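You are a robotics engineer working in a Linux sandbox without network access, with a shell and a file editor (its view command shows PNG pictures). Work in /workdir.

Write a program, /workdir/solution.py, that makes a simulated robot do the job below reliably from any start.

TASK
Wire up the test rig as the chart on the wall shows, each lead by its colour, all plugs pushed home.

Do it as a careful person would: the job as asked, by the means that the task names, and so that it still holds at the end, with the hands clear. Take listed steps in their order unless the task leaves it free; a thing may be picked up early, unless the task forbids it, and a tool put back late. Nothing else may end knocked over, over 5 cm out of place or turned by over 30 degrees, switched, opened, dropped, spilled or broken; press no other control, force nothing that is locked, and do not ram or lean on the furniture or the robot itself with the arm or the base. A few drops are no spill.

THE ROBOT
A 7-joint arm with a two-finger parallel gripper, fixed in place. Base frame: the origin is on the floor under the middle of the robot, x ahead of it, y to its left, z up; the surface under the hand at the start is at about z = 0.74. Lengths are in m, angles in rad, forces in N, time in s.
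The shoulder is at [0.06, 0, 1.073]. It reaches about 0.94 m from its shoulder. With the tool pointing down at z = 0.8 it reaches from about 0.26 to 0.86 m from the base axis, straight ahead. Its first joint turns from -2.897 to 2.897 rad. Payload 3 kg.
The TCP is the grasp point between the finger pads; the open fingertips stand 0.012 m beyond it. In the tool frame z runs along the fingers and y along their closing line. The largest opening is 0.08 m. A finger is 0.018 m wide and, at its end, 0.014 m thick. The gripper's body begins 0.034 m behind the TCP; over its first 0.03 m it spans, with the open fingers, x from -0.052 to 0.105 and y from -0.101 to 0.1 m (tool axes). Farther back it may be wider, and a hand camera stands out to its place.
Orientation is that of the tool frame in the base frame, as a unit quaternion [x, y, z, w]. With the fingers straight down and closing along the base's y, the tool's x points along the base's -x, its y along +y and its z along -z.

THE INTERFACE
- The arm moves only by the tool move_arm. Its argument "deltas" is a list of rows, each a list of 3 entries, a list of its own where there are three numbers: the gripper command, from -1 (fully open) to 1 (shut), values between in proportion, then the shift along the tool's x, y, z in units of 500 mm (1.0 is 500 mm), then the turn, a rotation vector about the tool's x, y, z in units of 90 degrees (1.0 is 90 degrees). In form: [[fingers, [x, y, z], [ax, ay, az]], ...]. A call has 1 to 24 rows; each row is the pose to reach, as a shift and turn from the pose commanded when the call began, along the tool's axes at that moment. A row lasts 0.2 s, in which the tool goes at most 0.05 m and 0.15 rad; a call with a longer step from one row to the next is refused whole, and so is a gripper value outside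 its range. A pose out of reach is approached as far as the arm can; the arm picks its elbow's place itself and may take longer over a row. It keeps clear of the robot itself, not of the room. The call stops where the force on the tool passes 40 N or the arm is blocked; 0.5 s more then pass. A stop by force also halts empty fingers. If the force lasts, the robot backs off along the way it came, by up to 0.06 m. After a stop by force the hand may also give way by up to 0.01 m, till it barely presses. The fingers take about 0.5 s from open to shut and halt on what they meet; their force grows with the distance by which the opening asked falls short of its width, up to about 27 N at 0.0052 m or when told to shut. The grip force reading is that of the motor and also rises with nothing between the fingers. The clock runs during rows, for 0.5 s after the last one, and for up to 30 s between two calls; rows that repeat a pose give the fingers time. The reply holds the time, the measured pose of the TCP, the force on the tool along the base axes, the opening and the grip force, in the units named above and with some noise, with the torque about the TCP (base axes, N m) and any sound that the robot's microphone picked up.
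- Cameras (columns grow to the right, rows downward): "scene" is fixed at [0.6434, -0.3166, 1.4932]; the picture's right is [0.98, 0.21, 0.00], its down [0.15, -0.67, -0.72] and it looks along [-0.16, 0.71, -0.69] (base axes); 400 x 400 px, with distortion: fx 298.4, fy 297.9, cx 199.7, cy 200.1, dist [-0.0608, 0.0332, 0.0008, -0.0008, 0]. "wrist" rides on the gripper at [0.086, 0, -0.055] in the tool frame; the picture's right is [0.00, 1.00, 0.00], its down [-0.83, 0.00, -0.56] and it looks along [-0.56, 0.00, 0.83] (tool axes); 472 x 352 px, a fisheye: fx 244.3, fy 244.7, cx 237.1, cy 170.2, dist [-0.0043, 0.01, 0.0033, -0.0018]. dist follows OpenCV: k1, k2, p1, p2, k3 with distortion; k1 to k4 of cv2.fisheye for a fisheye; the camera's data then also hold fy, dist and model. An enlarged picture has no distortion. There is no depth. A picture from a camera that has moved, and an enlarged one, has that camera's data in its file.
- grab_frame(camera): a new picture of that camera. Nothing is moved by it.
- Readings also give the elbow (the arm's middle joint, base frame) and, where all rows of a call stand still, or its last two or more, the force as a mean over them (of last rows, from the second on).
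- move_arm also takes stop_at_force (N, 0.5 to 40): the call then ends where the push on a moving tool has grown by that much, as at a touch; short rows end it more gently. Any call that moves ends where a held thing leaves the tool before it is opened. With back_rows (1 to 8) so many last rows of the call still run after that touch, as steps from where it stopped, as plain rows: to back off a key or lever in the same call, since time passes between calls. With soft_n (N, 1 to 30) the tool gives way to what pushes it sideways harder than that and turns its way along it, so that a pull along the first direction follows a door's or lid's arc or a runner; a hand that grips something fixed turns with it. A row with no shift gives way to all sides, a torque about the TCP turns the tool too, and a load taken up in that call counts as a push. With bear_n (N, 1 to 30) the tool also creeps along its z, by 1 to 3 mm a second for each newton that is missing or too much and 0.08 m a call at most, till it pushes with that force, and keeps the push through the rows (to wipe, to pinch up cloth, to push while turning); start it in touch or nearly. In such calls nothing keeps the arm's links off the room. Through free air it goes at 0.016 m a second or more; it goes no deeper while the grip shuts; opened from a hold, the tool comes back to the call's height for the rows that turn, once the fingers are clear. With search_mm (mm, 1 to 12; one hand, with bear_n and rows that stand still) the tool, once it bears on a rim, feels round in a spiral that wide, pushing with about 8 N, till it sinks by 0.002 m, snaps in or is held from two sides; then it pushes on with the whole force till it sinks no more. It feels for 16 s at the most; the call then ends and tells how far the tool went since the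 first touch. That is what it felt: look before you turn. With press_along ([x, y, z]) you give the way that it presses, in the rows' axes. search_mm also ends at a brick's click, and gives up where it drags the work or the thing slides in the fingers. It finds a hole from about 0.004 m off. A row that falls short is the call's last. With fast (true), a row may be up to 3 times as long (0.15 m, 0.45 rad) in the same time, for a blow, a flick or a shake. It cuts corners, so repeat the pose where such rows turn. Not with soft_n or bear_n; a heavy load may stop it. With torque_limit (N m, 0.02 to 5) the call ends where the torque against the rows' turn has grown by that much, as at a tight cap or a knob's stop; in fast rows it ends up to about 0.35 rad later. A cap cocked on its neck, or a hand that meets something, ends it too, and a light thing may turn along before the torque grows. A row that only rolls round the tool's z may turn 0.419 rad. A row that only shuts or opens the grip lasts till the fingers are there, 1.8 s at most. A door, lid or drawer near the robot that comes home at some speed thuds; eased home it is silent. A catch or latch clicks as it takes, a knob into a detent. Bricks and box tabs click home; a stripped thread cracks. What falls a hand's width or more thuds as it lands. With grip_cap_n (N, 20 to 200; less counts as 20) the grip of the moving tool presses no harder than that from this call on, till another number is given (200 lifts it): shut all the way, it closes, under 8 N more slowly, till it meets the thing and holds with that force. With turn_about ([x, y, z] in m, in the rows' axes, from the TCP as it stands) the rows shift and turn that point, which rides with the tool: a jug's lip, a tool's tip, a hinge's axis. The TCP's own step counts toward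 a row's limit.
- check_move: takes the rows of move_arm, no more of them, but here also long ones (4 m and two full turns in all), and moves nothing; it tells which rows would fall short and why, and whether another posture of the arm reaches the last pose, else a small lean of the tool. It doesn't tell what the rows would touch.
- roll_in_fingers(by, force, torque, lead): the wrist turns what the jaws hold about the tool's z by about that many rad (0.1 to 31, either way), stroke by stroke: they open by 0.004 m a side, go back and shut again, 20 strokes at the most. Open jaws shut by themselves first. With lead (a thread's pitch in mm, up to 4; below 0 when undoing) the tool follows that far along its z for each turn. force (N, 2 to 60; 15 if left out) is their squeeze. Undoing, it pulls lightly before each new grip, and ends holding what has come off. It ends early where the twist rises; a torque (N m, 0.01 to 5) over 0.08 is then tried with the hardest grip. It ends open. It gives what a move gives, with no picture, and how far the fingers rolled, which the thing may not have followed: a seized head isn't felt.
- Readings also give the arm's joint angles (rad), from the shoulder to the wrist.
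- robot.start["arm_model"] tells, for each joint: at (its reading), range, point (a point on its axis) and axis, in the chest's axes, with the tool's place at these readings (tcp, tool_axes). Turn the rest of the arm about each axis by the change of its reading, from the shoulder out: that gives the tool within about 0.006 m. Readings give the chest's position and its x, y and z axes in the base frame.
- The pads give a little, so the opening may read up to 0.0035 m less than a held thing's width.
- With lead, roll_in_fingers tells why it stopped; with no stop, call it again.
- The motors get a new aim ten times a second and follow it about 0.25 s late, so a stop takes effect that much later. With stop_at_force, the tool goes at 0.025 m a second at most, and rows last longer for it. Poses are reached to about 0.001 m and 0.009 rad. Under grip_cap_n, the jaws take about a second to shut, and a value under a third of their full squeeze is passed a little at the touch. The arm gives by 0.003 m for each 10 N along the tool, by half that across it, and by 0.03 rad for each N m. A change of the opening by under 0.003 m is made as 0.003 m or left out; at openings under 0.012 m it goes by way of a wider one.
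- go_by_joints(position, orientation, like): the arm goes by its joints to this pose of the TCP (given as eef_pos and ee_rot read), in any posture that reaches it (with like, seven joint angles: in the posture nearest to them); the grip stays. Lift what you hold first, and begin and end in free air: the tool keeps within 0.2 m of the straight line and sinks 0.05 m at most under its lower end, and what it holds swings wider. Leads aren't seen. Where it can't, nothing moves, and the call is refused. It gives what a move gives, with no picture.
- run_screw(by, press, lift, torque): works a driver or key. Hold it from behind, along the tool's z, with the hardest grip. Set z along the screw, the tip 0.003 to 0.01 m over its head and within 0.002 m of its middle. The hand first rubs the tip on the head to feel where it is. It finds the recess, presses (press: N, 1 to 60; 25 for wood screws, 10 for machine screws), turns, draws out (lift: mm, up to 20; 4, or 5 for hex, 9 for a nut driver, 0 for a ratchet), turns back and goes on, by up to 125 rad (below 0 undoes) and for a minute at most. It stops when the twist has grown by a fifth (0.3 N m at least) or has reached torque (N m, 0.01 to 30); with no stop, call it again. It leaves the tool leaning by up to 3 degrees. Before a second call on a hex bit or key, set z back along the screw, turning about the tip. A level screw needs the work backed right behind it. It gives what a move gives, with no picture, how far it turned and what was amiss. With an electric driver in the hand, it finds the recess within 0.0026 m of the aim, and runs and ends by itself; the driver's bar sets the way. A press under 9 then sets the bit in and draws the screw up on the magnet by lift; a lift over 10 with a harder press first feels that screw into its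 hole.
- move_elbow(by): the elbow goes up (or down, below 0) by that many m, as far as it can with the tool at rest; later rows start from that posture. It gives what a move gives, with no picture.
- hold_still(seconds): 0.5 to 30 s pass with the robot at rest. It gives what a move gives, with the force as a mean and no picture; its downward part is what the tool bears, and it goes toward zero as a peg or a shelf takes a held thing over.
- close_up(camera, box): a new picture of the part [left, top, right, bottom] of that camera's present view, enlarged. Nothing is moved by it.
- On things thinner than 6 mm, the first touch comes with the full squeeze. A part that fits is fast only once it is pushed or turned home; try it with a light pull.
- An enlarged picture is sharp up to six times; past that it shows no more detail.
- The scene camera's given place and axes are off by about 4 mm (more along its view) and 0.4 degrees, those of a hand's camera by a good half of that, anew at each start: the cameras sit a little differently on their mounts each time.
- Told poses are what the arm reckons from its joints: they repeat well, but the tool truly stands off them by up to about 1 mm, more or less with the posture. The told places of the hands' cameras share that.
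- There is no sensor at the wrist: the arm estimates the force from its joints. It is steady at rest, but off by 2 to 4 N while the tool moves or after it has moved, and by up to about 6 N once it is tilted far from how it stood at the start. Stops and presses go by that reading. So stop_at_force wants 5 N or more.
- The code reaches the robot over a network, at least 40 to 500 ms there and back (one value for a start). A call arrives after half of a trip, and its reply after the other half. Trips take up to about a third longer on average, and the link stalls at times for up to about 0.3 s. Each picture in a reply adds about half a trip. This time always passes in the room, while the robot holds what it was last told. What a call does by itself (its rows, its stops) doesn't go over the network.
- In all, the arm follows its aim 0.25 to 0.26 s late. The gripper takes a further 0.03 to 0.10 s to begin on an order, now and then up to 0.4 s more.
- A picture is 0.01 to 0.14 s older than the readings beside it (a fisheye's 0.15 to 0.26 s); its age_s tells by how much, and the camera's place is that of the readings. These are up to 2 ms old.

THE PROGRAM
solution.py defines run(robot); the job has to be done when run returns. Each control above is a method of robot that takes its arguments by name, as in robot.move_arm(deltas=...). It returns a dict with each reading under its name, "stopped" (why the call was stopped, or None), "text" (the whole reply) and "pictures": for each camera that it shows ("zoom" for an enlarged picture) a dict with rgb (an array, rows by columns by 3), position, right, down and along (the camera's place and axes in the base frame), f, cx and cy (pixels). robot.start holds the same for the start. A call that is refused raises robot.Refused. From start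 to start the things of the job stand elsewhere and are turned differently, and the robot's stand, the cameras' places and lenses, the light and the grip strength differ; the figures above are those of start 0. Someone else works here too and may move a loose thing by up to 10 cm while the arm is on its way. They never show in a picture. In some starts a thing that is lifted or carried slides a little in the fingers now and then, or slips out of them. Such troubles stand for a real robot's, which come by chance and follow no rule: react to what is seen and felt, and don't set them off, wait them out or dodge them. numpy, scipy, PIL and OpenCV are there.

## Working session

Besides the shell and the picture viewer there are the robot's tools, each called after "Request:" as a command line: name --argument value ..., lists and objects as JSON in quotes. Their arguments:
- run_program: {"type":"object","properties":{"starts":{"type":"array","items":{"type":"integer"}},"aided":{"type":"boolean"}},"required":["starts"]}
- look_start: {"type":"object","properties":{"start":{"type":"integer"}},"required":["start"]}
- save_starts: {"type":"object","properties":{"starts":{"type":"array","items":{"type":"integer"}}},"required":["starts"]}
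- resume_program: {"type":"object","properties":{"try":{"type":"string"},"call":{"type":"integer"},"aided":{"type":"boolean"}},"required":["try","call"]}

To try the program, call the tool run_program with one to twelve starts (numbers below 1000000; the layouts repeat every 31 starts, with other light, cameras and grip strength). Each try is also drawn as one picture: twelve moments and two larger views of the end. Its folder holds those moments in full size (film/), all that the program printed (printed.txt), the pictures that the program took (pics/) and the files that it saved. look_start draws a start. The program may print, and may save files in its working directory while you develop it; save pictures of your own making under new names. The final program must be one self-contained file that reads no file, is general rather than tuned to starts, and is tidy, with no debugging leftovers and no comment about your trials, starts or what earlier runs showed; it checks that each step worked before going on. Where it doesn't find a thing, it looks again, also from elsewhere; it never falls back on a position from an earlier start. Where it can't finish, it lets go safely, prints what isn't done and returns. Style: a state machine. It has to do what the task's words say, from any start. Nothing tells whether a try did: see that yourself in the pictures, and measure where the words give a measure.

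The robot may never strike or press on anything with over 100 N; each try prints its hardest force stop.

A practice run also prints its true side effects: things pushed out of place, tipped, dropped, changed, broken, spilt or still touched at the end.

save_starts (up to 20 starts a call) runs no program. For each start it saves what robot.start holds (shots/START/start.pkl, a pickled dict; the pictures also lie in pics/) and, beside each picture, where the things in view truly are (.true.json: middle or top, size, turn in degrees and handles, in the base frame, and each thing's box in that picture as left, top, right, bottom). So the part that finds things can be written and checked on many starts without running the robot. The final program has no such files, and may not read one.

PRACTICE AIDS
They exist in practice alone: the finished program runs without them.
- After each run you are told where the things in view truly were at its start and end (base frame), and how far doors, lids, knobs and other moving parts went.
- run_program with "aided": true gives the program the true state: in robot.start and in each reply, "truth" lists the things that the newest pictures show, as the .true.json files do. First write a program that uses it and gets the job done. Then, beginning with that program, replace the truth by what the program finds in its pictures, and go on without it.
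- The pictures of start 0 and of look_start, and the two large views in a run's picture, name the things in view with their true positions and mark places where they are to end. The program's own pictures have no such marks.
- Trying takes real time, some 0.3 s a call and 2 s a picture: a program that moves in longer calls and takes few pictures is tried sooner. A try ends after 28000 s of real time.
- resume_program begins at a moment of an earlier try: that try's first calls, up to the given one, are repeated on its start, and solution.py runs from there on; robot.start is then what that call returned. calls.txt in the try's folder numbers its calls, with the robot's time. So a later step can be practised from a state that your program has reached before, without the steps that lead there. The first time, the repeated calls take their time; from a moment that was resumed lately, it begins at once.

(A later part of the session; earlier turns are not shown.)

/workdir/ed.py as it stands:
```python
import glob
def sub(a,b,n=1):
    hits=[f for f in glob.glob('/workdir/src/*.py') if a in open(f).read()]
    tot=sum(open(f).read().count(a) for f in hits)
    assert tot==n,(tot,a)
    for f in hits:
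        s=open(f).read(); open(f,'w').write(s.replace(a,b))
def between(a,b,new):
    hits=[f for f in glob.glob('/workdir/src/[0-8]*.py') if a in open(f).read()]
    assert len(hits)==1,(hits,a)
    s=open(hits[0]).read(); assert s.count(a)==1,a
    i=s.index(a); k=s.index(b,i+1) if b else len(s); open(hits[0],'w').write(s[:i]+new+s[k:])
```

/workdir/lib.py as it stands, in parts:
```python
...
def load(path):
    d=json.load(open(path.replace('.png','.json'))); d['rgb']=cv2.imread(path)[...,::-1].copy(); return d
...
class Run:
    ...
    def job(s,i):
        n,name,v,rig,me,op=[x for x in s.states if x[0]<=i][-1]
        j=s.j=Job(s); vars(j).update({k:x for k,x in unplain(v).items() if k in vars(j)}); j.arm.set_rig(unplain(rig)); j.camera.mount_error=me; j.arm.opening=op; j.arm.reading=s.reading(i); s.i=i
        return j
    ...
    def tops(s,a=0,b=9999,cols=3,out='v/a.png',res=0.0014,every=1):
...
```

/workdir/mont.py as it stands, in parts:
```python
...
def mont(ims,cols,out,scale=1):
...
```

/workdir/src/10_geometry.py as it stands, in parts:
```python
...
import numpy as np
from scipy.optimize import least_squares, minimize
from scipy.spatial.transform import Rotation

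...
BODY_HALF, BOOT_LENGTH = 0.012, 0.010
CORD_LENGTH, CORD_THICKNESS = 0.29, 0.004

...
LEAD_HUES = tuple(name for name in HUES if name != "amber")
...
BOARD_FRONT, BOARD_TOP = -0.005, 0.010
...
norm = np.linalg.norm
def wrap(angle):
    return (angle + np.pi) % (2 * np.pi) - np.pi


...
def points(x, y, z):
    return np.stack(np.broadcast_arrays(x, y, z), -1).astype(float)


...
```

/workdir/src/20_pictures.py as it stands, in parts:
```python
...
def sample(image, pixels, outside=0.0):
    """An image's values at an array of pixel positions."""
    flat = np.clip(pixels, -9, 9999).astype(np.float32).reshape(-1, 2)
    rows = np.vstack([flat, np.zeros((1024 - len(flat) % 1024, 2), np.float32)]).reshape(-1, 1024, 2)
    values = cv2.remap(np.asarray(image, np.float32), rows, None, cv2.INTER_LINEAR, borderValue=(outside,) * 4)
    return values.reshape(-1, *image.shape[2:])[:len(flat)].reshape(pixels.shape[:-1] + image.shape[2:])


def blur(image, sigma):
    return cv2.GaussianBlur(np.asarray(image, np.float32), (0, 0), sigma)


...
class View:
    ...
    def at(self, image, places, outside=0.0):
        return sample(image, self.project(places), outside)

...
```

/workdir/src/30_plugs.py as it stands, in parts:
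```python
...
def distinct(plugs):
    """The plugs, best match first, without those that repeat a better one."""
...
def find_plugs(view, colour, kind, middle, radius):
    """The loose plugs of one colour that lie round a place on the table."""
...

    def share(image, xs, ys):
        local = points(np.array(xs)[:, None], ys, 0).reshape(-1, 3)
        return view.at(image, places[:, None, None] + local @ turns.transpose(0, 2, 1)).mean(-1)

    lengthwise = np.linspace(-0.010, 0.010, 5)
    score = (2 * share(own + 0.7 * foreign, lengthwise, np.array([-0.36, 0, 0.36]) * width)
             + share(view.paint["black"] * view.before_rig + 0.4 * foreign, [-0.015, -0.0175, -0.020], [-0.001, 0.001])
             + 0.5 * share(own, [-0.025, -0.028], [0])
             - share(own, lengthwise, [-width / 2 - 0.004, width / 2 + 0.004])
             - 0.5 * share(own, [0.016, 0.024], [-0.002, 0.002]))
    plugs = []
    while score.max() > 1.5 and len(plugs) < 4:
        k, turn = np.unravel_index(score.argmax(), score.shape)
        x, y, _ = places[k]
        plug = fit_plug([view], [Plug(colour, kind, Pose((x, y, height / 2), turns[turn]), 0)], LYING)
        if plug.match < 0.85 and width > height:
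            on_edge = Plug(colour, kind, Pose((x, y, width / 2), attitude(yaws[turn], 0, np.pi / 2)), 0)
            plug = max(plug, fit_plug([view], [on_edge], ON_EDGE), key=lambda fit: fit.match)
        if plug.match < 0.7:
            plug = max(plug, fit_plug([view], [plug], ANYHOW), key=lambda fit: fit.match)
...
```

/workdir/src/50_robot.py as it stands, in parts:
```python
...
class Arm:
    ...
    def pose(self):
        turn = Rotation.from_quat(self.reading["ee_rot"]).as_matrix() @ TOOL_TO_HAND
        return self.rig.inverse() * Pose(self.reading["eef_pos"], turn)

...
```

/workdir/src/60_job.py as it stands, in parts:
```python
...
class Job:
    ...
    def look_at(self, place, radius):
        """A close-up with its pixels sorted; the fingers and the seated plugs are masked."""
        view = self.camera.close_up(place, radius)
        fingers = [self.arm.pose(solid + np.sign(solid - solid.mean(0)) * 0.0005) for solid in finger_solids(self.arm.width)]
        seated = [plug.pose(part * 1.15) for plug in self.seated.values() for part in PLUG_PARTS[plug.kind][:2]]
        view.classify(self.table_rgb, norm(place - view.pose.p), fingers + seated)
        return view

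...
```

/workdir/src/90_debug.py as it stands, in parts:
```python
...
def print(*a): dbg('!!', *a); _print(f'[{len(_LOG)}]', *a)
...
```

```bash
cd /workdir && ls runs | tr '\n' ' '; ls shots | tr '\n' ' '; cat exp/*.py mont.py; rm -f v/a.png; python3 -c "
from lib import *
Run('011_start1').tops(0,9999,3,every=2)
"
```

```text
003_start0 004_start0 005_start0 006_start0 006_start14 006_start16 006_start45 007_start0 008_start0 009_start0 010_start1 010_start14 010_start2 011_start1 011_start14 011_start2 011_start3 012_start10 012_start11 012_start12 012_start13 012_start15 012_start3 012_start4 012_start5 012_start6 012_start7 012_start8 012_start9 0 1 10 11 12 13 14 15 16 17 18 19 2 20 21 22 23 24 25 26 27 28 29 3 30 4 5 6 7 8 9 def run(robot):
    a=Arm(robot); yaw=np.radians(45); O=np.array([.587,.422,0]); Z=Rot.from_euler('z',yaw).as_matrix()
    W=lambda x,y,z: O+Z@np.array([x,y,z])
    for y in (0.3,0.1,-0.1,-0.3):
        t=time.time(); p=W(-0.04,y,0.80); R=down(yaw)
        r=a.go(p,R); print('move',time.time()-t,r['text'],list(r['pictures'].keys()),list(r.keys()))
        print('err',(a.p-p)*1e3,Rot.from_matrix(a.R@R.T).as_rotvec())
        r=a.go(p,R); print('err',(a.p-p)*1e3,Rot.from_matrix(a.R@R.T).as_rotvec())
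        t=time.time(); r=robot.grab_frame(camera='wrist'); print('grab',time.time()-t,r['text'],list(r.keys()))
        t=time.time(); r=robot.close_up(camera='wrist',box=[137,130,337,280]); print('zoom',time.time()-t,r['text'],r['pictures']['zoom']['rgb'].shape)
        t=time.time(); r=robot.close_up(camera='wrist',box=[197,210,277,290]); print('zoom',time.time()-t,r['text'],r['pictures']['zoom']['rgb'].shape)
def run(robot):
    a=Arm(robot); yaw=np.radians(45); O=np.array([.587,.422,0]); Z=Rot.from_euler('z',yaw).as_matrix()
    W=lambda x,y,z: O+Z@np.array([x,y,z]); log=[]
    def shot(box):
        r=robot.close_up(camera='wrist',box=box); log.append((dict(a.r),r['pictures']['zoom']))
    for y in np.arange(0.35,-0.36,-0.1):
        a.go(W(-0.03,y,0.85),down(yaw,0.5),hold=2); shot([137,100,337,240])
    for y in np.arange(-0.3,0.36,0.1):
        a.go(W(-0.09,y,0.85),down(yaw,0.6),hold=2); shot([137,100,337,240])
    a.go(W(-0.15,-0.1,0.9),down(yaw,0.),hold=2)
    for w in (0.04,0.018,0):
        r=a.jaws(w); print(r['text']); shot([167,200,307,340])
        v=View(robot.start['pictures']['scene']); u=v.project(a.p+[0,0,0.03])
        robot.close_up(camera='scene',box=[int(u[0]-40),int(u[1]-40),int(u[0]+40),int(u[1]+40)])
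    pickle.dump(log,open('log.pkl','wb'))
def run(robot):
    j=Job0(robot); j.calibrate()
    pickle.dump((j.x,j.obs,j.res,j.log),open('log.pkl','wb'))
def run(robot):
    j=Job0(robot); a=j.a; j.x=np.array([0.591,0.4271,0.7635,0.7854,-0.0014,-0.0042,-0.0049,0.003,-0.0044,0.0007]); Z=rz(j.x[3])
    np.set_printoptions(precision=2,suppress=True,linewidth=170)
    def fine(p,R,n=3):
        for i in range(n):
            a.go(p,R)
            if np.linalg.norm(a.p-p)<0.00025: break
    def truth(name): return [t for t in robot.grab_frame(camera='wrist')['truth'] if t['name']==name+' plug']
    for name,near,k,w,L in [('red',[0.499,0.442],3,.018,.032),('red',None,5,.018,.032),('yellow',[0.621,0.356],7,.018,.032),('purple',[0.37,0.611],0,.011,.034),('white',[0.666,0.058],12,.012,.03)]:
        if near is None: near=other
        a.go(np.r_[near[:2],0.82],down(j.x[3])); a.jaws(w+0.012)
        T=truth(name); t=min(T,key=lambda t:np.linalg.norm(np.array(t['centre'][:2])-near[:2])); print(t); L=t['size'][2]
        yaw=np.radians((t['yaw']+90-45+90)%180-90+45); R=down(yaw); c=np.array(t['centre']); u=rz(yaw)[:,0]; hz=t['size'][1]/2
        g=c+u*(0.010-L/2); g[2]=0.7535
        a.go(g+[0,0,0.025],R); j.zoom(c,0.03,'pre'); fine(g,R); j.zoom(c,0.025,'open'); r=a.jaws(0); print('grip',r['grip_width'],r['grasp_force'],r['ft_force'],(a.p-g)*1e3)
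        tip=R.T@(np.r_[(c+u*L/2)[:2],0.74+hz]-a.p); tip[1]=0; j.zoom(c,0.022,'shut')
        a.go(g+[0,0,0.025],R); R=down(j.x[3]); S=j.sock(k); a.go(S-R@tip+Z@[-0.03,0,0.015],R,step=0.025)
        fine(S-R@tip+Z@[-0.012,0,0],R); v=j.zoom(S-Z[:,0]*.02,0.025,'held'); h,sc=find_hole(v,S,Z,SOCK[k][1],0.004); print('hole',(h-S)@Z*1e3,sc)
        S=h.copy(); S[2]=0.763
        fine(S-R@tip+Z@[-0.002,0,0],R); f0=np.array(a.r['ft_force']); j.zoom(S-Z[:,0]*.01,0.022,'front')
        for i in range(18):
            print(' ',(a.p+a.R@tip-S)@Z*1e3,(a.r['ft_force']-f0)@Z,a.r['stopped'],[l for l in a.r['text'].split('\n') if 'sound' in l or 'heard' in l or 'click' in l])
            if ((a.r['ft_force']-f0)@Z)[0]<-26: break
            a.go(a.p+Z[:,0]*0.0012,a.R)
        j.zoom(S-Z[:,0]*.01,0.022,'in'); a.go(a.p-Z[:,0]*0.003,a.R); a.jaws(w+0.008); a.go(a.p+[0,0,0.04],a.R); j.zoom(S-Z[:,0]*.01,0.025,'after')
        T=truth(name); print([((t['centre']-S)@Z*1e3,t['yaw'],t['tilt']) for t in T]); other=max((t['centre'] for t in T),key=lambda c:np.linalg.norm(c-S))
    pickle.dump((j.x,j.log),open('log.pkl','wb'))
    print('.'*1500)
def run(robot):
    j=Job0(robot); a=j.a; j.x=np.array([0.591,0.4271,0.7635,0.7854,-0.0014,-0.0042,-0.0049,0.003,-0.0044,0.0007]); Z=rz(j.x[3]); O=j.x[:3]*[1,1,0]
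    np.set_printoptions(precision=4,suppress=True,linewidth=170)
    def cam_at(c,R): a.go(c-R@j.mp,R,hold=1)
    cam_at(O+Z@[-0.17,0,1.12],down(j.x[3],-0.3))
    robot.grab_frame(camera='wrist')
    for y in (0.32,0,-0.32): j.zoom(O+Z@[-0.15,y,0.74],0.17,'survey')
    for name,c,yaw in [('purple',[0.385,0.561,0.745],16),('red',[0.525,0.397,0.745],30),('blue',[0.773,0.197,0.745],32),('white',[0.666,0.058,0.745],18)]:
        c=np.array(c); y=np.radians(yaw)
        cam_at(c+[0,0,0.15],down(y,-0.15)); j.zoom(c,0.028,name)
        for dy in ((0,1.57) if name!='blue' else (0,)):
            cam_at(c+rz(y+dy)@[-0.15,0,0.11],down(y+dy,0.3)); j.zoom(c,0.028,name)
    print([t for t in robot.grab_frame(camera='wrist')['truth'] if t['name']=='white plug'])
    sv=View(robot.start['pictures']['scene']); P=O+Z@[-0.17,-0.2,0.9]; d=P-sv.p; az=np.arctan2(d[1],d[0]); el=np.arctan2(-d[2],np.hypot(*d[:2]))
    a.jaws(0.02)
    for R in (down(az-np.pi/2,0,-el),down(az,-el)):
        a.go(P,R); u=sv.project(a.p-a.R[:,2]*0.06)
        j.log.append(('hand',dict(a.r),robot.close_up(camera='scene',box=[int(u[0]-55),int(u[1]-55),int(u[0]+55),int(u[1]+55)])['pictures']['zoom']))
    P=O+Z@[-0.08,-0.35,0.79]
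    a.go(P+[0,0,.05],down(j.x[3]))
    for p in (0,20,26,30,34,38,42):
        R=down(j.x[3],np.radians(p)); a.go(P*[1,1,0]+[0,0,0.765 if p<25 else 0.785],R); r=a.go(P*[1,1,0]+[0,0,0.745],R,step=0.002,stop_at_force=6); print(p,r['eef_pos'][2],r['ft_force'],r['ft_torque'],r['stopped'])
    a.go(P+[0,0,.05],down(j.x[3]))
    pickle.dump((j.x,j.log),open('log.pkl','wb'))
def prepare(job):
    f=Job.open_sockets
    Job.open_sockets=lambda s: f(s) if len(s.seated)<3 and sum(s.setbacks.values())<3 else []
def prepare(job):
    def insp(s):
        s.look_from((-0.2,0,0.45),pitch=1.3); s.robot.grab_frame(camera='wrist')
        return State.DONE
    Job.inspect=insp; Job.report=lambda s:None
import cv2,numpy as np,sys
def mont(ims,cols,out,scale=1):
    ims=[cv2.imread(i) if isinstance(i,str) else i for i in ims]
    if scale!=1: ims=[cv2.resize(i,None,fx=scale,fy=scale,interpolation=cv2.INTER_CUBIC if scale>1 else cv2.INTER_AREA) for i in ims]
    h=max(i.shape[0] for i in ims);w=max(i.shape[1] for i in ims)
    rows=(len(ims)+cols-1)//cols
    M=np.zeros((rows*h,cols*w,3),np.uint8)
    for k,i in enumerate(ims):
        if i.ndim==2: i=np.dstack([i]*3)
        M[k//cols*h:k//cols*h+i.shape[0],k%cols*w:k%cols*w+i.shape[1]]=i
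    cv2.imwrite(out,M)
if __name__=='__main__':
    mont(sys.argv[4:],int(sys.argv[2]),sys.argv[1],float(sys.argv[3]))
```

View /workdir/v/a.png

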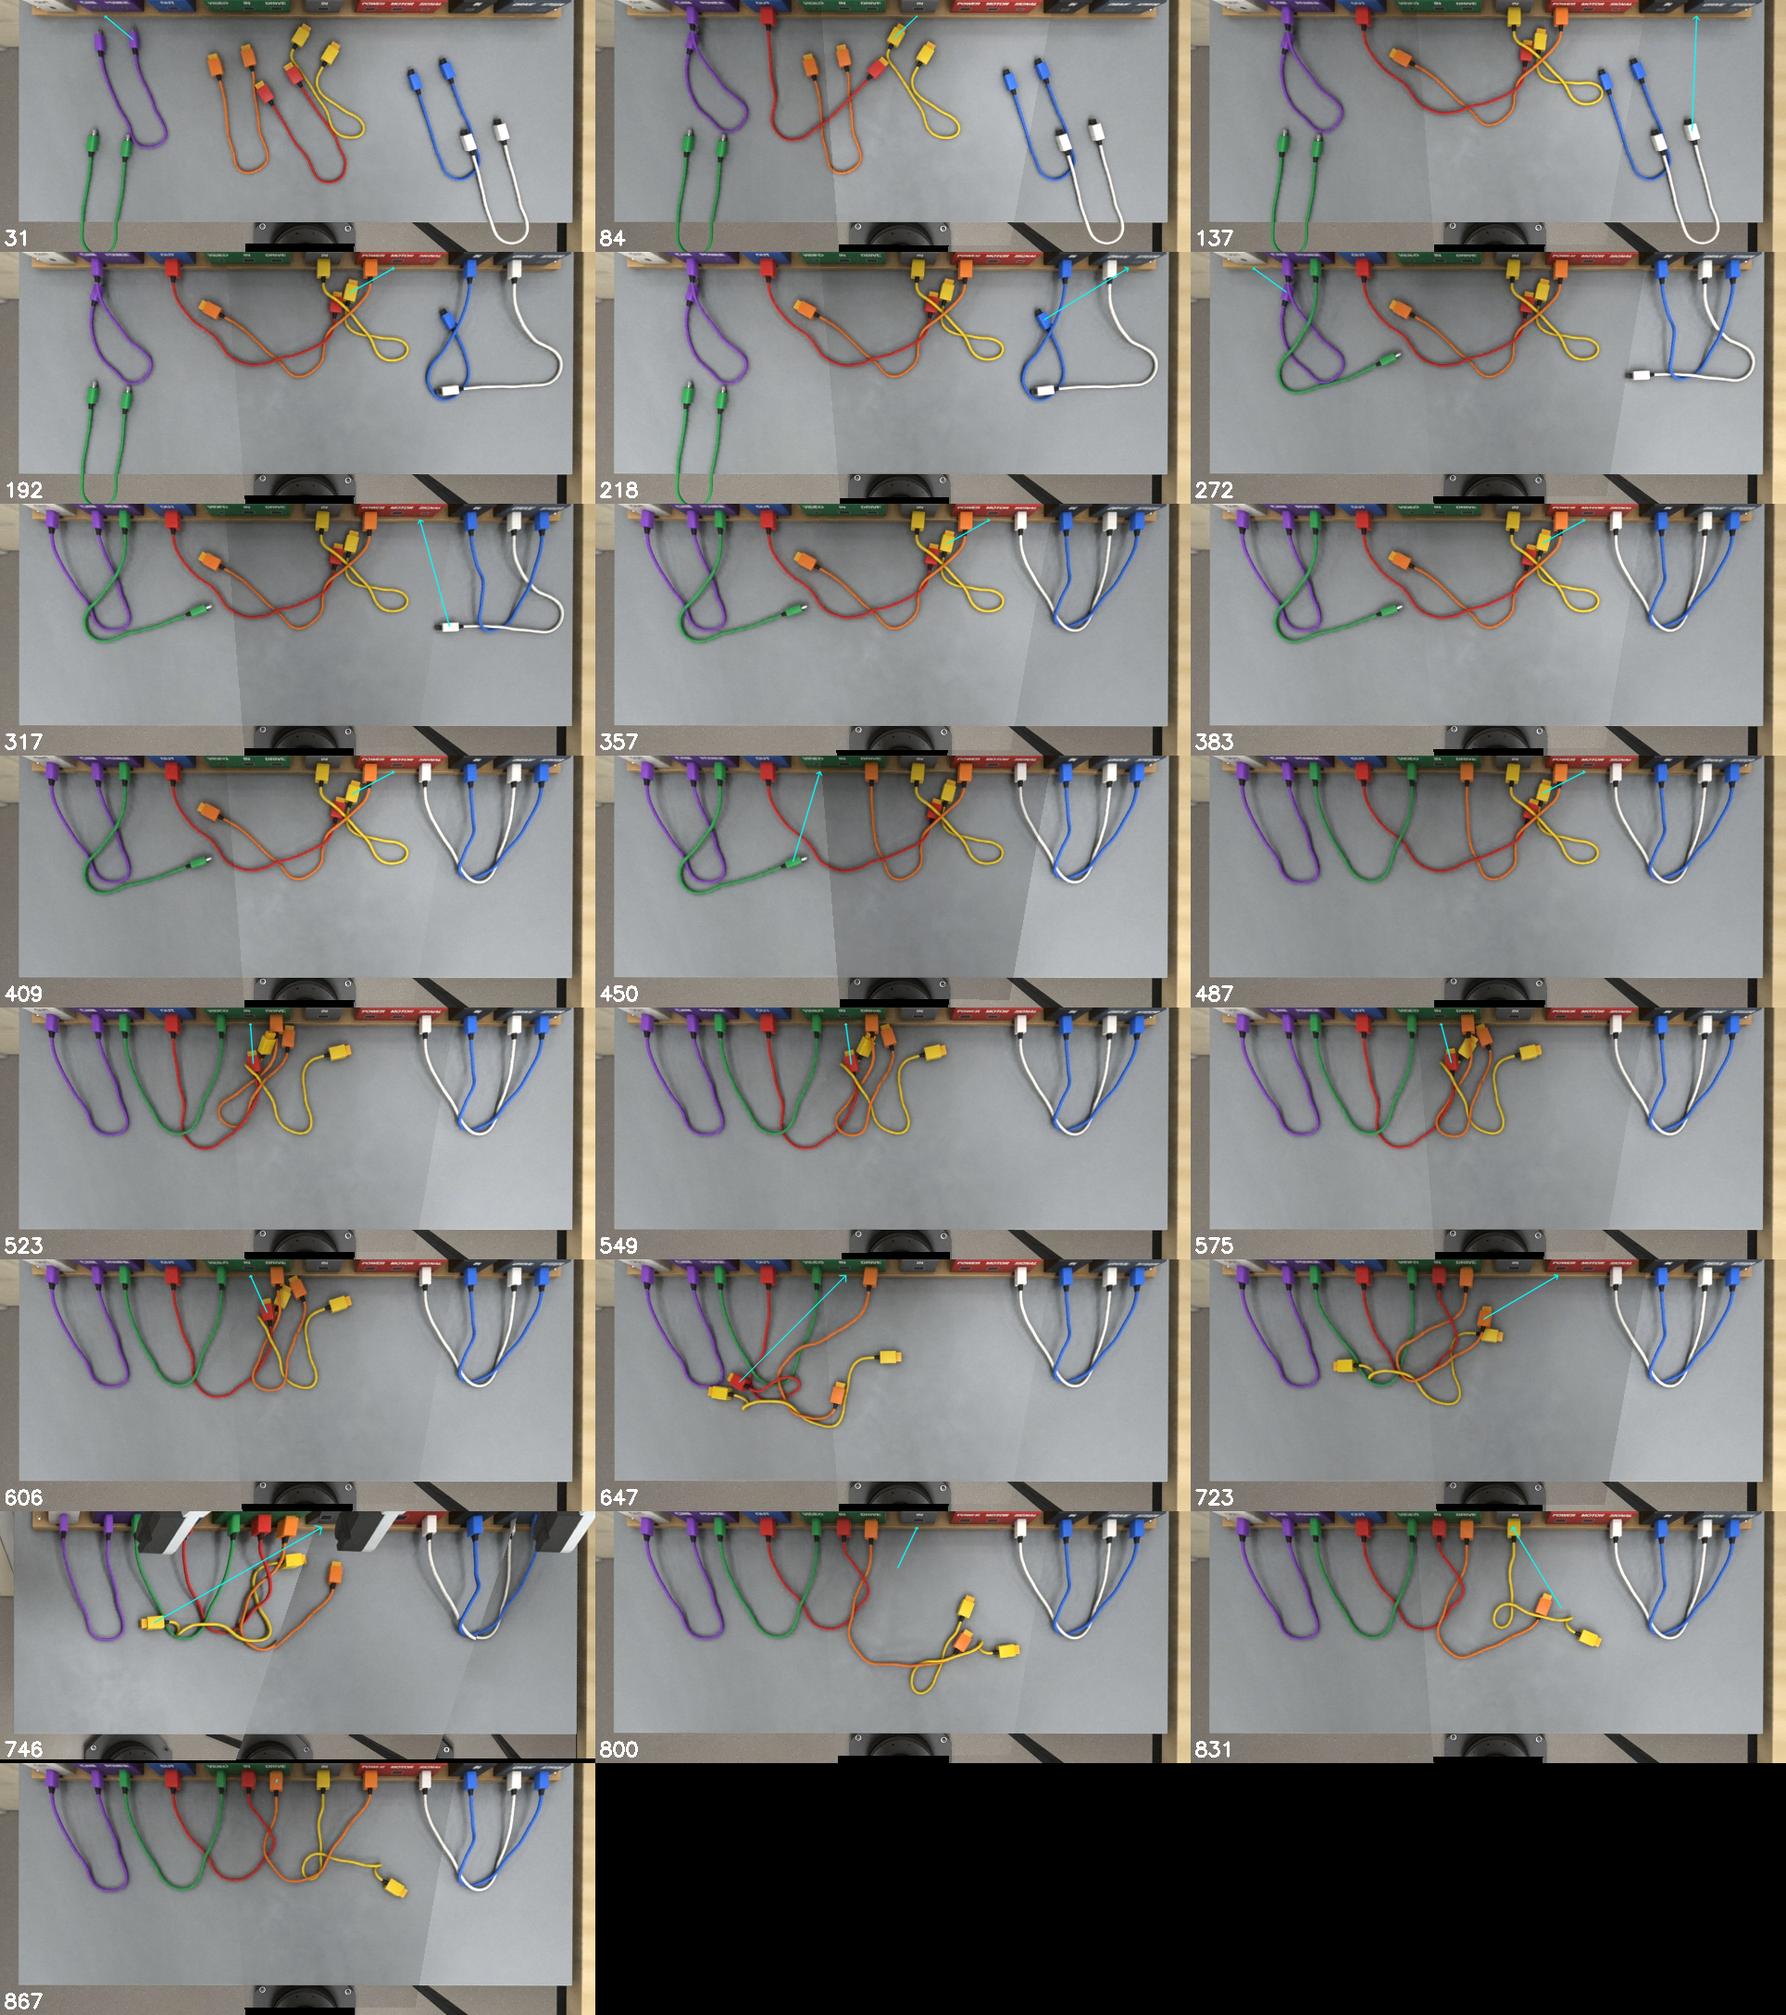

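View /workdir/start0/pics/000_scene.png

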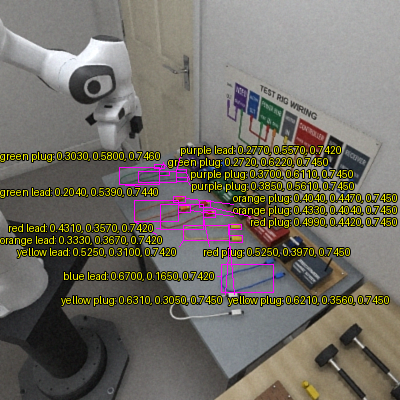

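```bash
cd /workdir && rm -f v/a.png; python3 -c "
from lib import *
ims=[]
for s in [3,4,5,6,7,8,9,10,11,12,13,15]:
    Run(f'012_start{s}').tops(0,9999,1,out='v/t.png'); im=cv2.imread('v/t.png')[:272]; cv2.putText(im,str(s),(300,260),0,.8,(0,255,255),2); ims.append(im)
mont(ims,3,'v/a.png')
"; ls shots/5 shots/5/pics; python3 -c "
import json,glob
d=json.load(open(glob.glob('/workdir/shots/5/pics/*scene.true.json')[0])); print(type(d)); 
for t in (d if isinstance(d,list) else d['things'])[:40]:
    if 'white' in t['name'] : print(t)
"
```

```text
shots/5:
pics
start.pkl

shots/5/pics:
000_scene.json
000_scene.png
000_scene.true.json
000_wrist.json
000_wrist.png
000_wrist.true.json
<class 'dict'>
```

View /workdir/v/a.png

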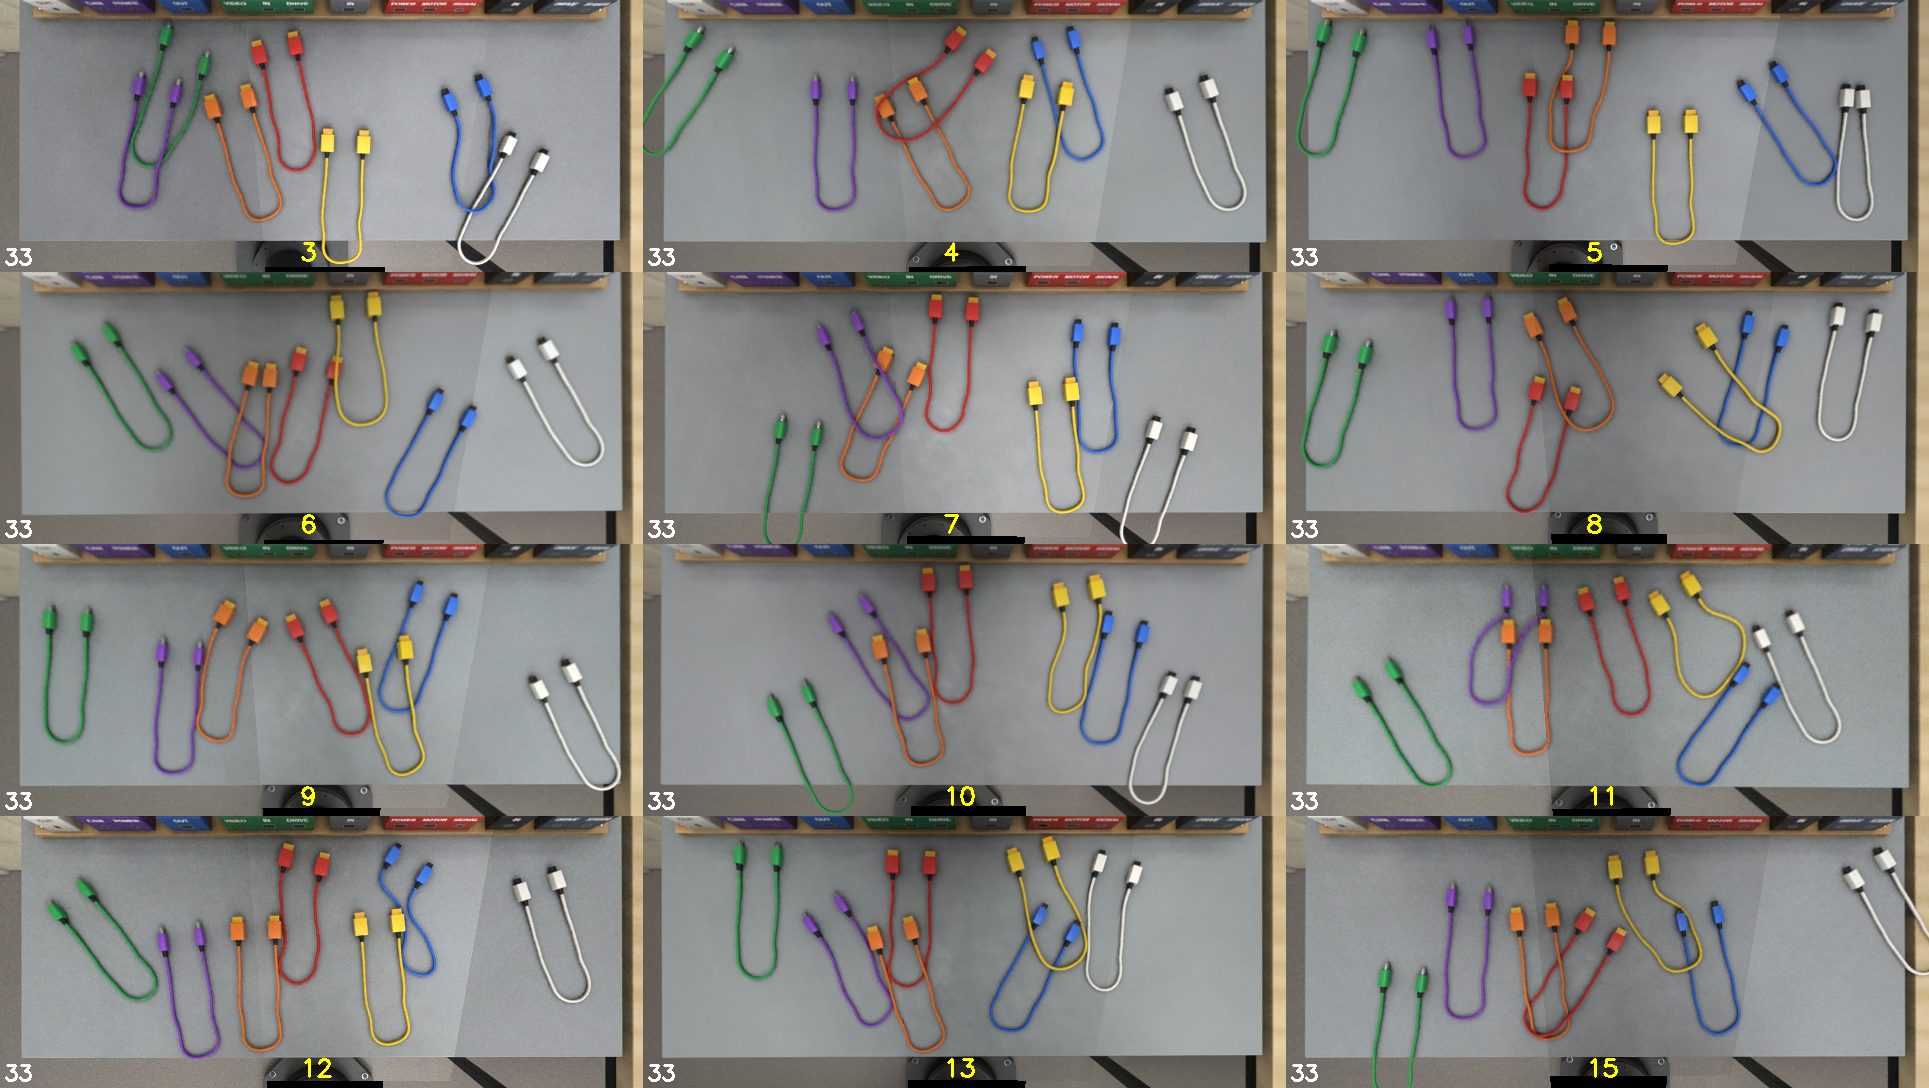

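```bash
cd /workdir && cp -r src old/src_ctx2 && cat > src/35_cords.py <<'EOF'
# ---------------------------------------------------------------- cords in pictures

MAP_STEP = 0.002
MAP = points(np.arange(-0.42, BOARD_FRONT, MAP_STEP)[:, None], np.arange(-0.5, 0.5, MAP_STEP), 0.004)


def resample(line, count):
    """Evenly spaced points along a line."""
    run = np.r_[0, np.cumsum(norm(np.diff(line, axis=0), axis=1))]
    return np.stack([np.interp(np.linspace(0, run[-1], count), run, column) for column in line.T], 1)


def length(line):
    return norm(np.diff(line, axis=0), axis=1).sum()


def likely_course(first, second):
    """How a cord is likely to lie on the table between two plugs of these poses."""
    share = np.linspace(0, 1, 40)[:, None]
    for handle in np.arange(0.01, 0.2, 0.01):
        a, b, d, c = (pose((-BODY_HALF - BOOT_LENGTH - out, 0, 0))[:2] for pose in (first, second) for out in (0, handle))
        course = (1 - share) ** 3 * a + 3 * share * (1 - share) * ((1 - share) * b + share * c) + share ** 3 * d
        if length(course) > CORD_LENGTH:
            break
    return resample(course, 59)


def trace_cord(own, things, first, second):
    """How a cord runs between two plugs of these poses, from maps of its colour and of all things."""
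    toll = 1 / (0.008 + blur(own, 0.8) ** 2 + 0.12 * things).ravel()
    cells = np.arange(own.size).reshape(own.shape)
    links = ((cells[:-1], cells[1:], 1), (cells[:, :-1], cells[:, 1:], 1),
             (cells[:-1, :-1], cells[1:, 1:], 1.41), (cells[:-1, 1:], cells[1:, :-1], 1.41))
    graph = sum(csr_matrix((step * (toll[a] + toll[b]).ravel(), (a.ravel(), b.ravel())), (own.size,) * 2)
                for a, b, step in links)
    places = MAP.reshape(-1, 3)[:, :2]
    start, end = (norm(places - pose((-BODY_HALF - BOOT_LENGTH, 0, 0))[:2], axis=1).argmin() for pose in (first, second))
    _, onward = dijkstra(graph, directed=False, indices=end, return_predecessors=True)
    path = [start]
    while path[-1] != end:
        path.append(onward[path[-1]])
    course = gaussian_filter1d(places[path], 2, axis=0, mode="nearest")
    return resample(course, 59) if length(course) > 0.6 * CORD_LENGTH else likely_course(first, second)


EOF
python3 - <<'EOF'
from ed import *
sub("from scipy.optimize import least_squares, minimize\n","from scipy.ndimage import gaussian_filter1d\nfrom scipy.optimize import least_squares, minimize\nfrom scipy.sparse import csr_matrix\nfrom scipy.sparse.csgraph import dijkstra\n")
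EOF
cat >> lib.py <<'EOF'
def survey_of(r,k=0):
    """plugs and maps of the k-th survey of a run"""
    idx=[i for i,x in enumerate(r.states) if x[1]=='survey'][k]; n=r.states[idx][0]; j=r.job(n)
    found=[]; paint={c:0 for c in (*LEAD_HUES,'white')}; things=0
    for y in (0.3,0,-0.3):
        middle=np.array([-0.15,y,0]); v=j.look_at(middle,0.17)
        things=np.maximum(things,v.at(v.things,MAP))
        for c in paint: paint[c]=np.maximum(paint[c],v.at(v.paint[c]*v.before_rig,MAP))
        for c,kind in {j.wiring[s]:s.kind for s in j.wiring if s not in j.seated}.items(): found+=find_plugs(v,c,kind,middle,0.19)
    return j,distinct(found),paint,things
EOF
cat > t11.py <<'EOF'
from lib import *
ims=[]
for s in [3,4,5,6,7,8,9,10,11,12,13,15]:
    r=Run(f'012_start{s}'); r.tops(0,9999,1,out='v/t.png'); im=cv2.imread('v/t.png')[:272]
    j,found,paint,things=survey_of(r); t=time.time(); L=[]
    for c in paint:
        p=[x for x in found if x.colour==c][:2]
        if len(p)<2: print('missing',c); continue
        co=trace_cord(paint[c],things,p[0].pose,p[1].pose); L.append(round(length(co),3))
        cv2.polylines(im,[np.int32(np.stack([(0.45-co[:,1]),(0.02-co[:,0])],1)/0.0014*16)],False,(0,0,0),1,cv2.LINE_AA,4)
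    print(s,np.array(L),round(time.time()-t,2),j.arm.space.shoulder); ims.append(im)
mont(ims,3,'v/a.png')
EOF
rm v/a.png; python3 t11.py
```

```text
3 [0.321 0.321 0.32  0.324 0.316 0.322 0.324] 0.31 [-0.6265  0.0727  0.3336]
4 [0.325 0.32  0.323 0.315 0.32  0.32  0.324] 0.27 [-0.7265 -0.0266  0.334 ]
5 [0.32  0.318 0.321 0.32  0.315 0.323 0.292] 0.27 [-0.6772  0.1235  0.3337]
6 [0.318 0.293 0.317 0.322 0.319 0.321 0.366] 0.28 [-0.6769  0.073   0.3332]
7 [0.319 0.298 0.321 0.316 0.314 0.318 0.318] 0.3 [-0.6768  0.0729  0.3324]
8 [0.318 0.319 0.321 0.322 0.315 0.323 0.325] 0.27 [-0.6768 -0.0257  0.333 ]
9 [0.317 0.321 0.322 0.323 0.317 0.321 0.321] 0.28 [-0.6771 -0.026   0.333 ]
10 [0.322 0.323 0.322 0.322 0.321 0.324 0.322] 0.26 [-0.7272  0.023   0.3336]
11 [0.321 0.297 0.32  0.323 0.319 0.298 0.325] 0.27 [-0.7263 -0.0264  0.3336]
12 [0.319 0.321 0.321 0.321 0.296 0.32  0.325] 0.28 [-0.7273 -0.0265  0.334 ]
13 [0.32  0.323 0.319 0.324 0.315 0.32  0.32 ] 0.28 [-0.677  -0.0268  0.3329]
15 [0.324 0.322 0.32  0.317 0.315 0.321 0.323] 0.27 [-0.676  -0.0773  0.3336]
```

View /workdir/v/a.png

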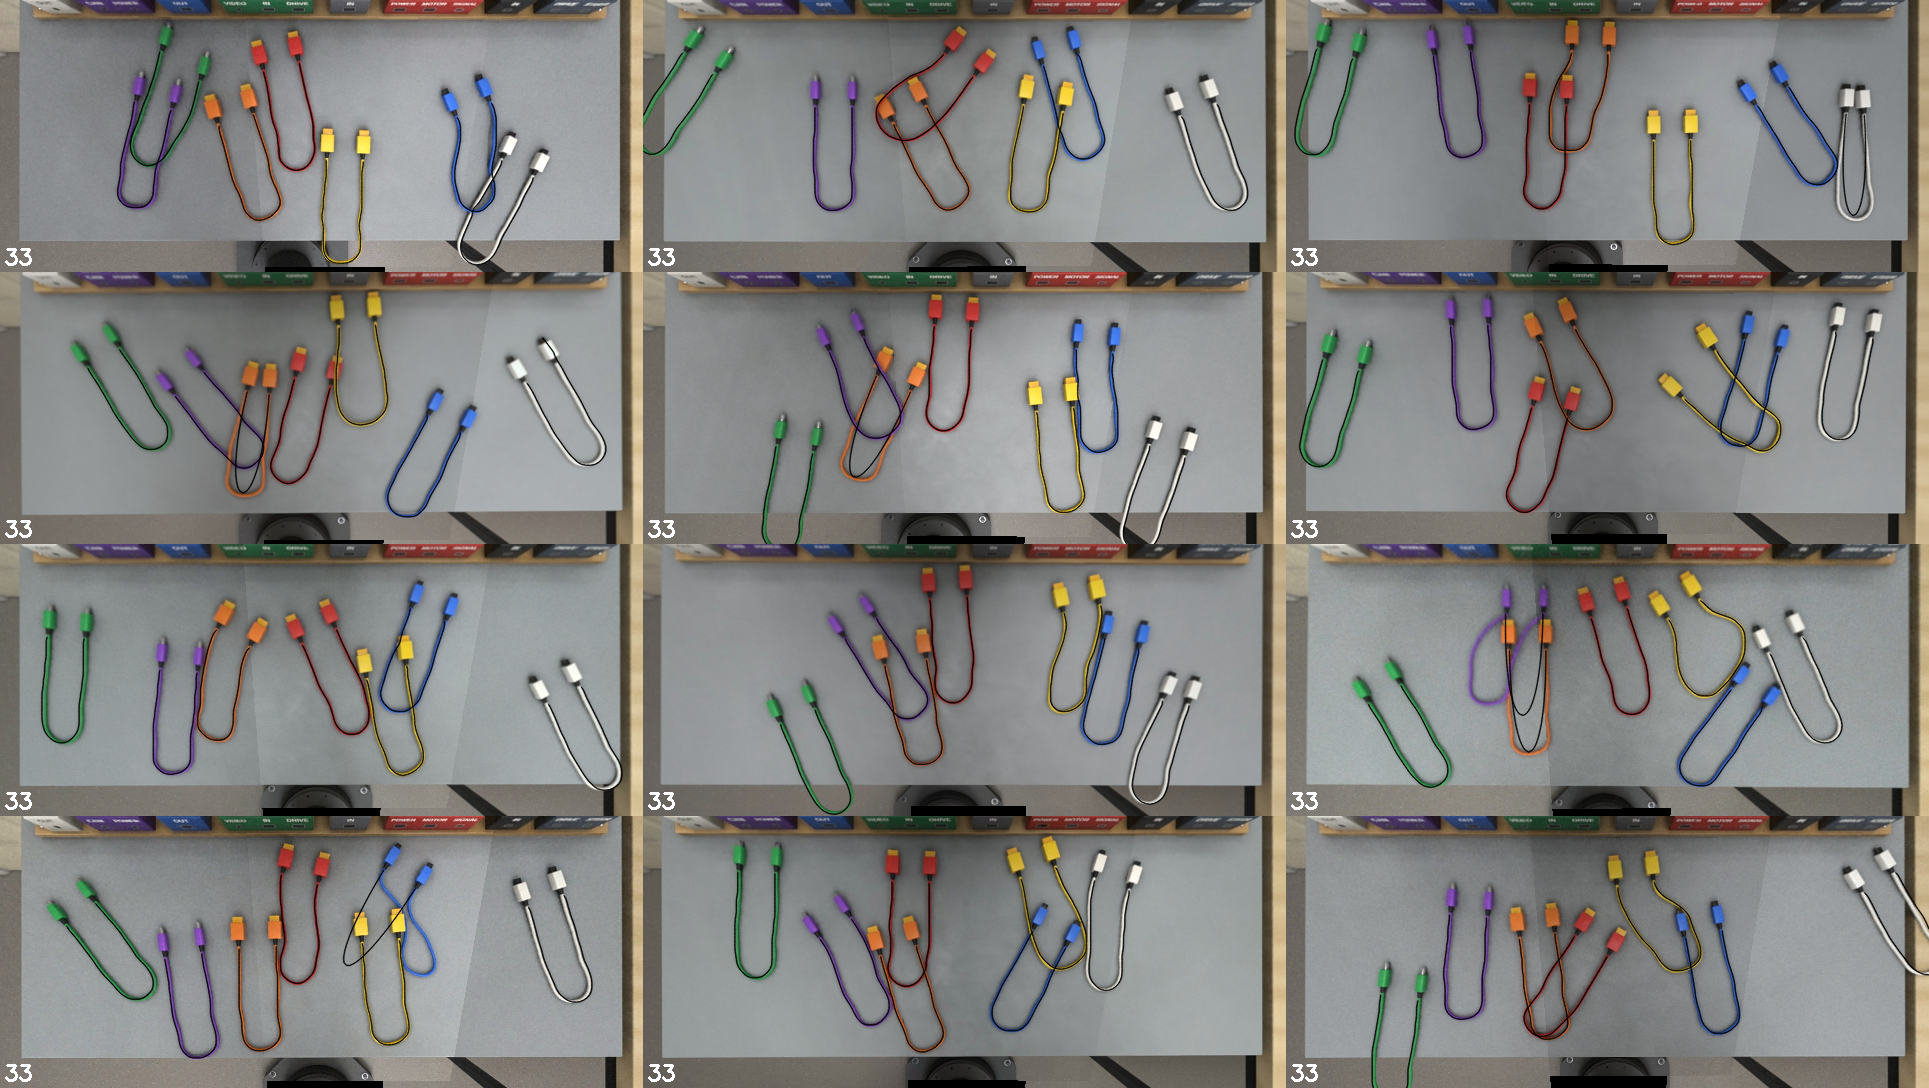

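```bash
cd /workdir && cat > src/35_cords.py <<'EOF'
# ---------------------------------------------------------------- cords in pictures

MAP_STEP = 0.002
MAP = points(np.arange(-0.44, BOARD_FRONT, MAP_STEP)[:, None], np.arange(-0.52, 0.52, MAP_STEP), CORD_THICKNESS)
LINKS = 32


def on_map(image, places):
    return sample(image, ((places - MAP[0, 0, :2]) / MAP_STEP)[..., ::-1])


def heading(angle):
    return np.stack([np.cos(angle), np.sin(angle)], -1)


def cord_end(pose):
    return pose((-BODY_HALF - BOOT_LENGTH, 0, 0))[:2]


def trace_cord(own, things, first, second):
    """The smooth line of a cord's length between two plug poses that best follows a map of its colour."""
    merit = np.maximum(blur(own, 0.9), 0.4 * blur(things, 0.9))
    link, bends = CORD_LENGTH / LINKS, np.array([-0.9, -0.6, -0.4, -0.25, -0.1, 0, 0.1, 0.25, 0.4, 0.6, 0.9])
    lines, angles, scores = cord_end(first)[None, None], np.array([first.yaw + np.pi]), np.zeros(1)
    for left in range(LINKS - 1, -1, -1):
        angles = angles[:, None] + bends
        middles, tips = (lines[:, -1:] + share * link * heading(angles) for share in (0.5, 1))
        scores = scores[:, None] + on_map(merit, middles) + on_map(merit, tips) - bends ** 2
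        astray = np.maximum(norm(tips - cord_end(second), axis=-1) - left * link, 0)
        order = np.argsort((400 * astray - scores).ravel())
        cells = (np.round(tips / 0.003) @ (1e5, 1e2) + np.round(wrap(angles) / 0.3)).ravel()
        kept = order[np.sort(np.unique(cells[order], return_index=True)[1])[:600]]
        lines = np.concatenate([lines[kept // len(bends)], tips.reshape(-1, 1, 2)[kept]], 1)
        angles, scores = angles.ravel()[kept], scores.ravel()[kept]
    return lines[0]


EOF
python3 - <<'EOF'
from ed import *
sub("from scipy.ndimage import gaussian_filter1d\nfrom scipy.optimize import least_squares, minimize\nfrom scipy.sparse import csr_matrix\nfrom scipy.sparse.csgraph import dijkstra\n","from scipy.optimize import least_squares, minimize\n")
sub("CORD_LENGTH, CORD_THICKNESS = 0.29, 0.004","CORD_LENGTH, CORD_THICKNESS = 0.325, 0.004")
sub("""             + 0.5 * share(own, [-0.025, -0.028], [0])
""","""             + share(own, [-0.026, -0.029, -0.032], [-0.001, 0.001])
""")
sub("- 0.5 * share(own, [0.016, 0.024], [-0.002, 0.002]))","- share(own, [0.016, 0.025, 0.029, 0.033], [-0.001, 0.001]))")
sub("score.max() > 1.5 and","score.max() > 1.7 and")
EOF
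sed -i 's/L.append(round(length(co),3))/L.append(round(float(on_map(paint[c],co).mean()),2))/' t11.py
rm v/a.png; python3 t11.py
```

```text
3 [0.99 0.99 0.99 0.96 0.95 0.98 0.86] 0.33 [-0.6265  0.0727  0.3336]
4 [0.98 0.97 0.99 0.96 0.93 0.98 0.86] 0.31 [-0.7265 -0.0266  0.334 ]
5 [0.99 1.   0.99 0.98 0.97 0.98 0.84] 0.34 [-0.6772  0.1235  0.3337]
6 [1.   0.98 0.97 0.96 0.95 0.82 0.88] 0.34 [-0.6769  0.073   0.3332]
7 [0.98 0.88 0.99 0.95 0.87 0.97 0.87] 0.34 [-0.6768  0.0729  0.3324]
8 [0.98 1.   1.   0.98 0.87 0.98 0.84] 0.31 [-0.6768 -0.0257  0.333 ]
9 [0.99 0.98 0.99 0.98 0.91 0.97 0.88] 0.29 [-0.6771 -0.026   0.333 ]
10 [0.98 0.99 0.99 0.97 0.96 0.91 0.84] 0.29 [-0.7272  0.023   0.3336]
11 [1.   0.84 0.99 0.99 0.97 0.97 0.85] 0.29 [-0.7263 -0.0264  0.3336]
12 [0.99 0.99 0.99 0.99 0.94 0.99 0.89] 0.29 [-0.7273 -0.0265  0.334 ]
13 [0.97 0.99 1.   0.99 0.92 0.97 0.87] 0.29 [-0.677  -0.0268  0.3329]
15 [0.94 0.94 0.99 0.96 0.94 0.97 0.92] 0.29 [-0.676  -0.0773  0.3336]
```

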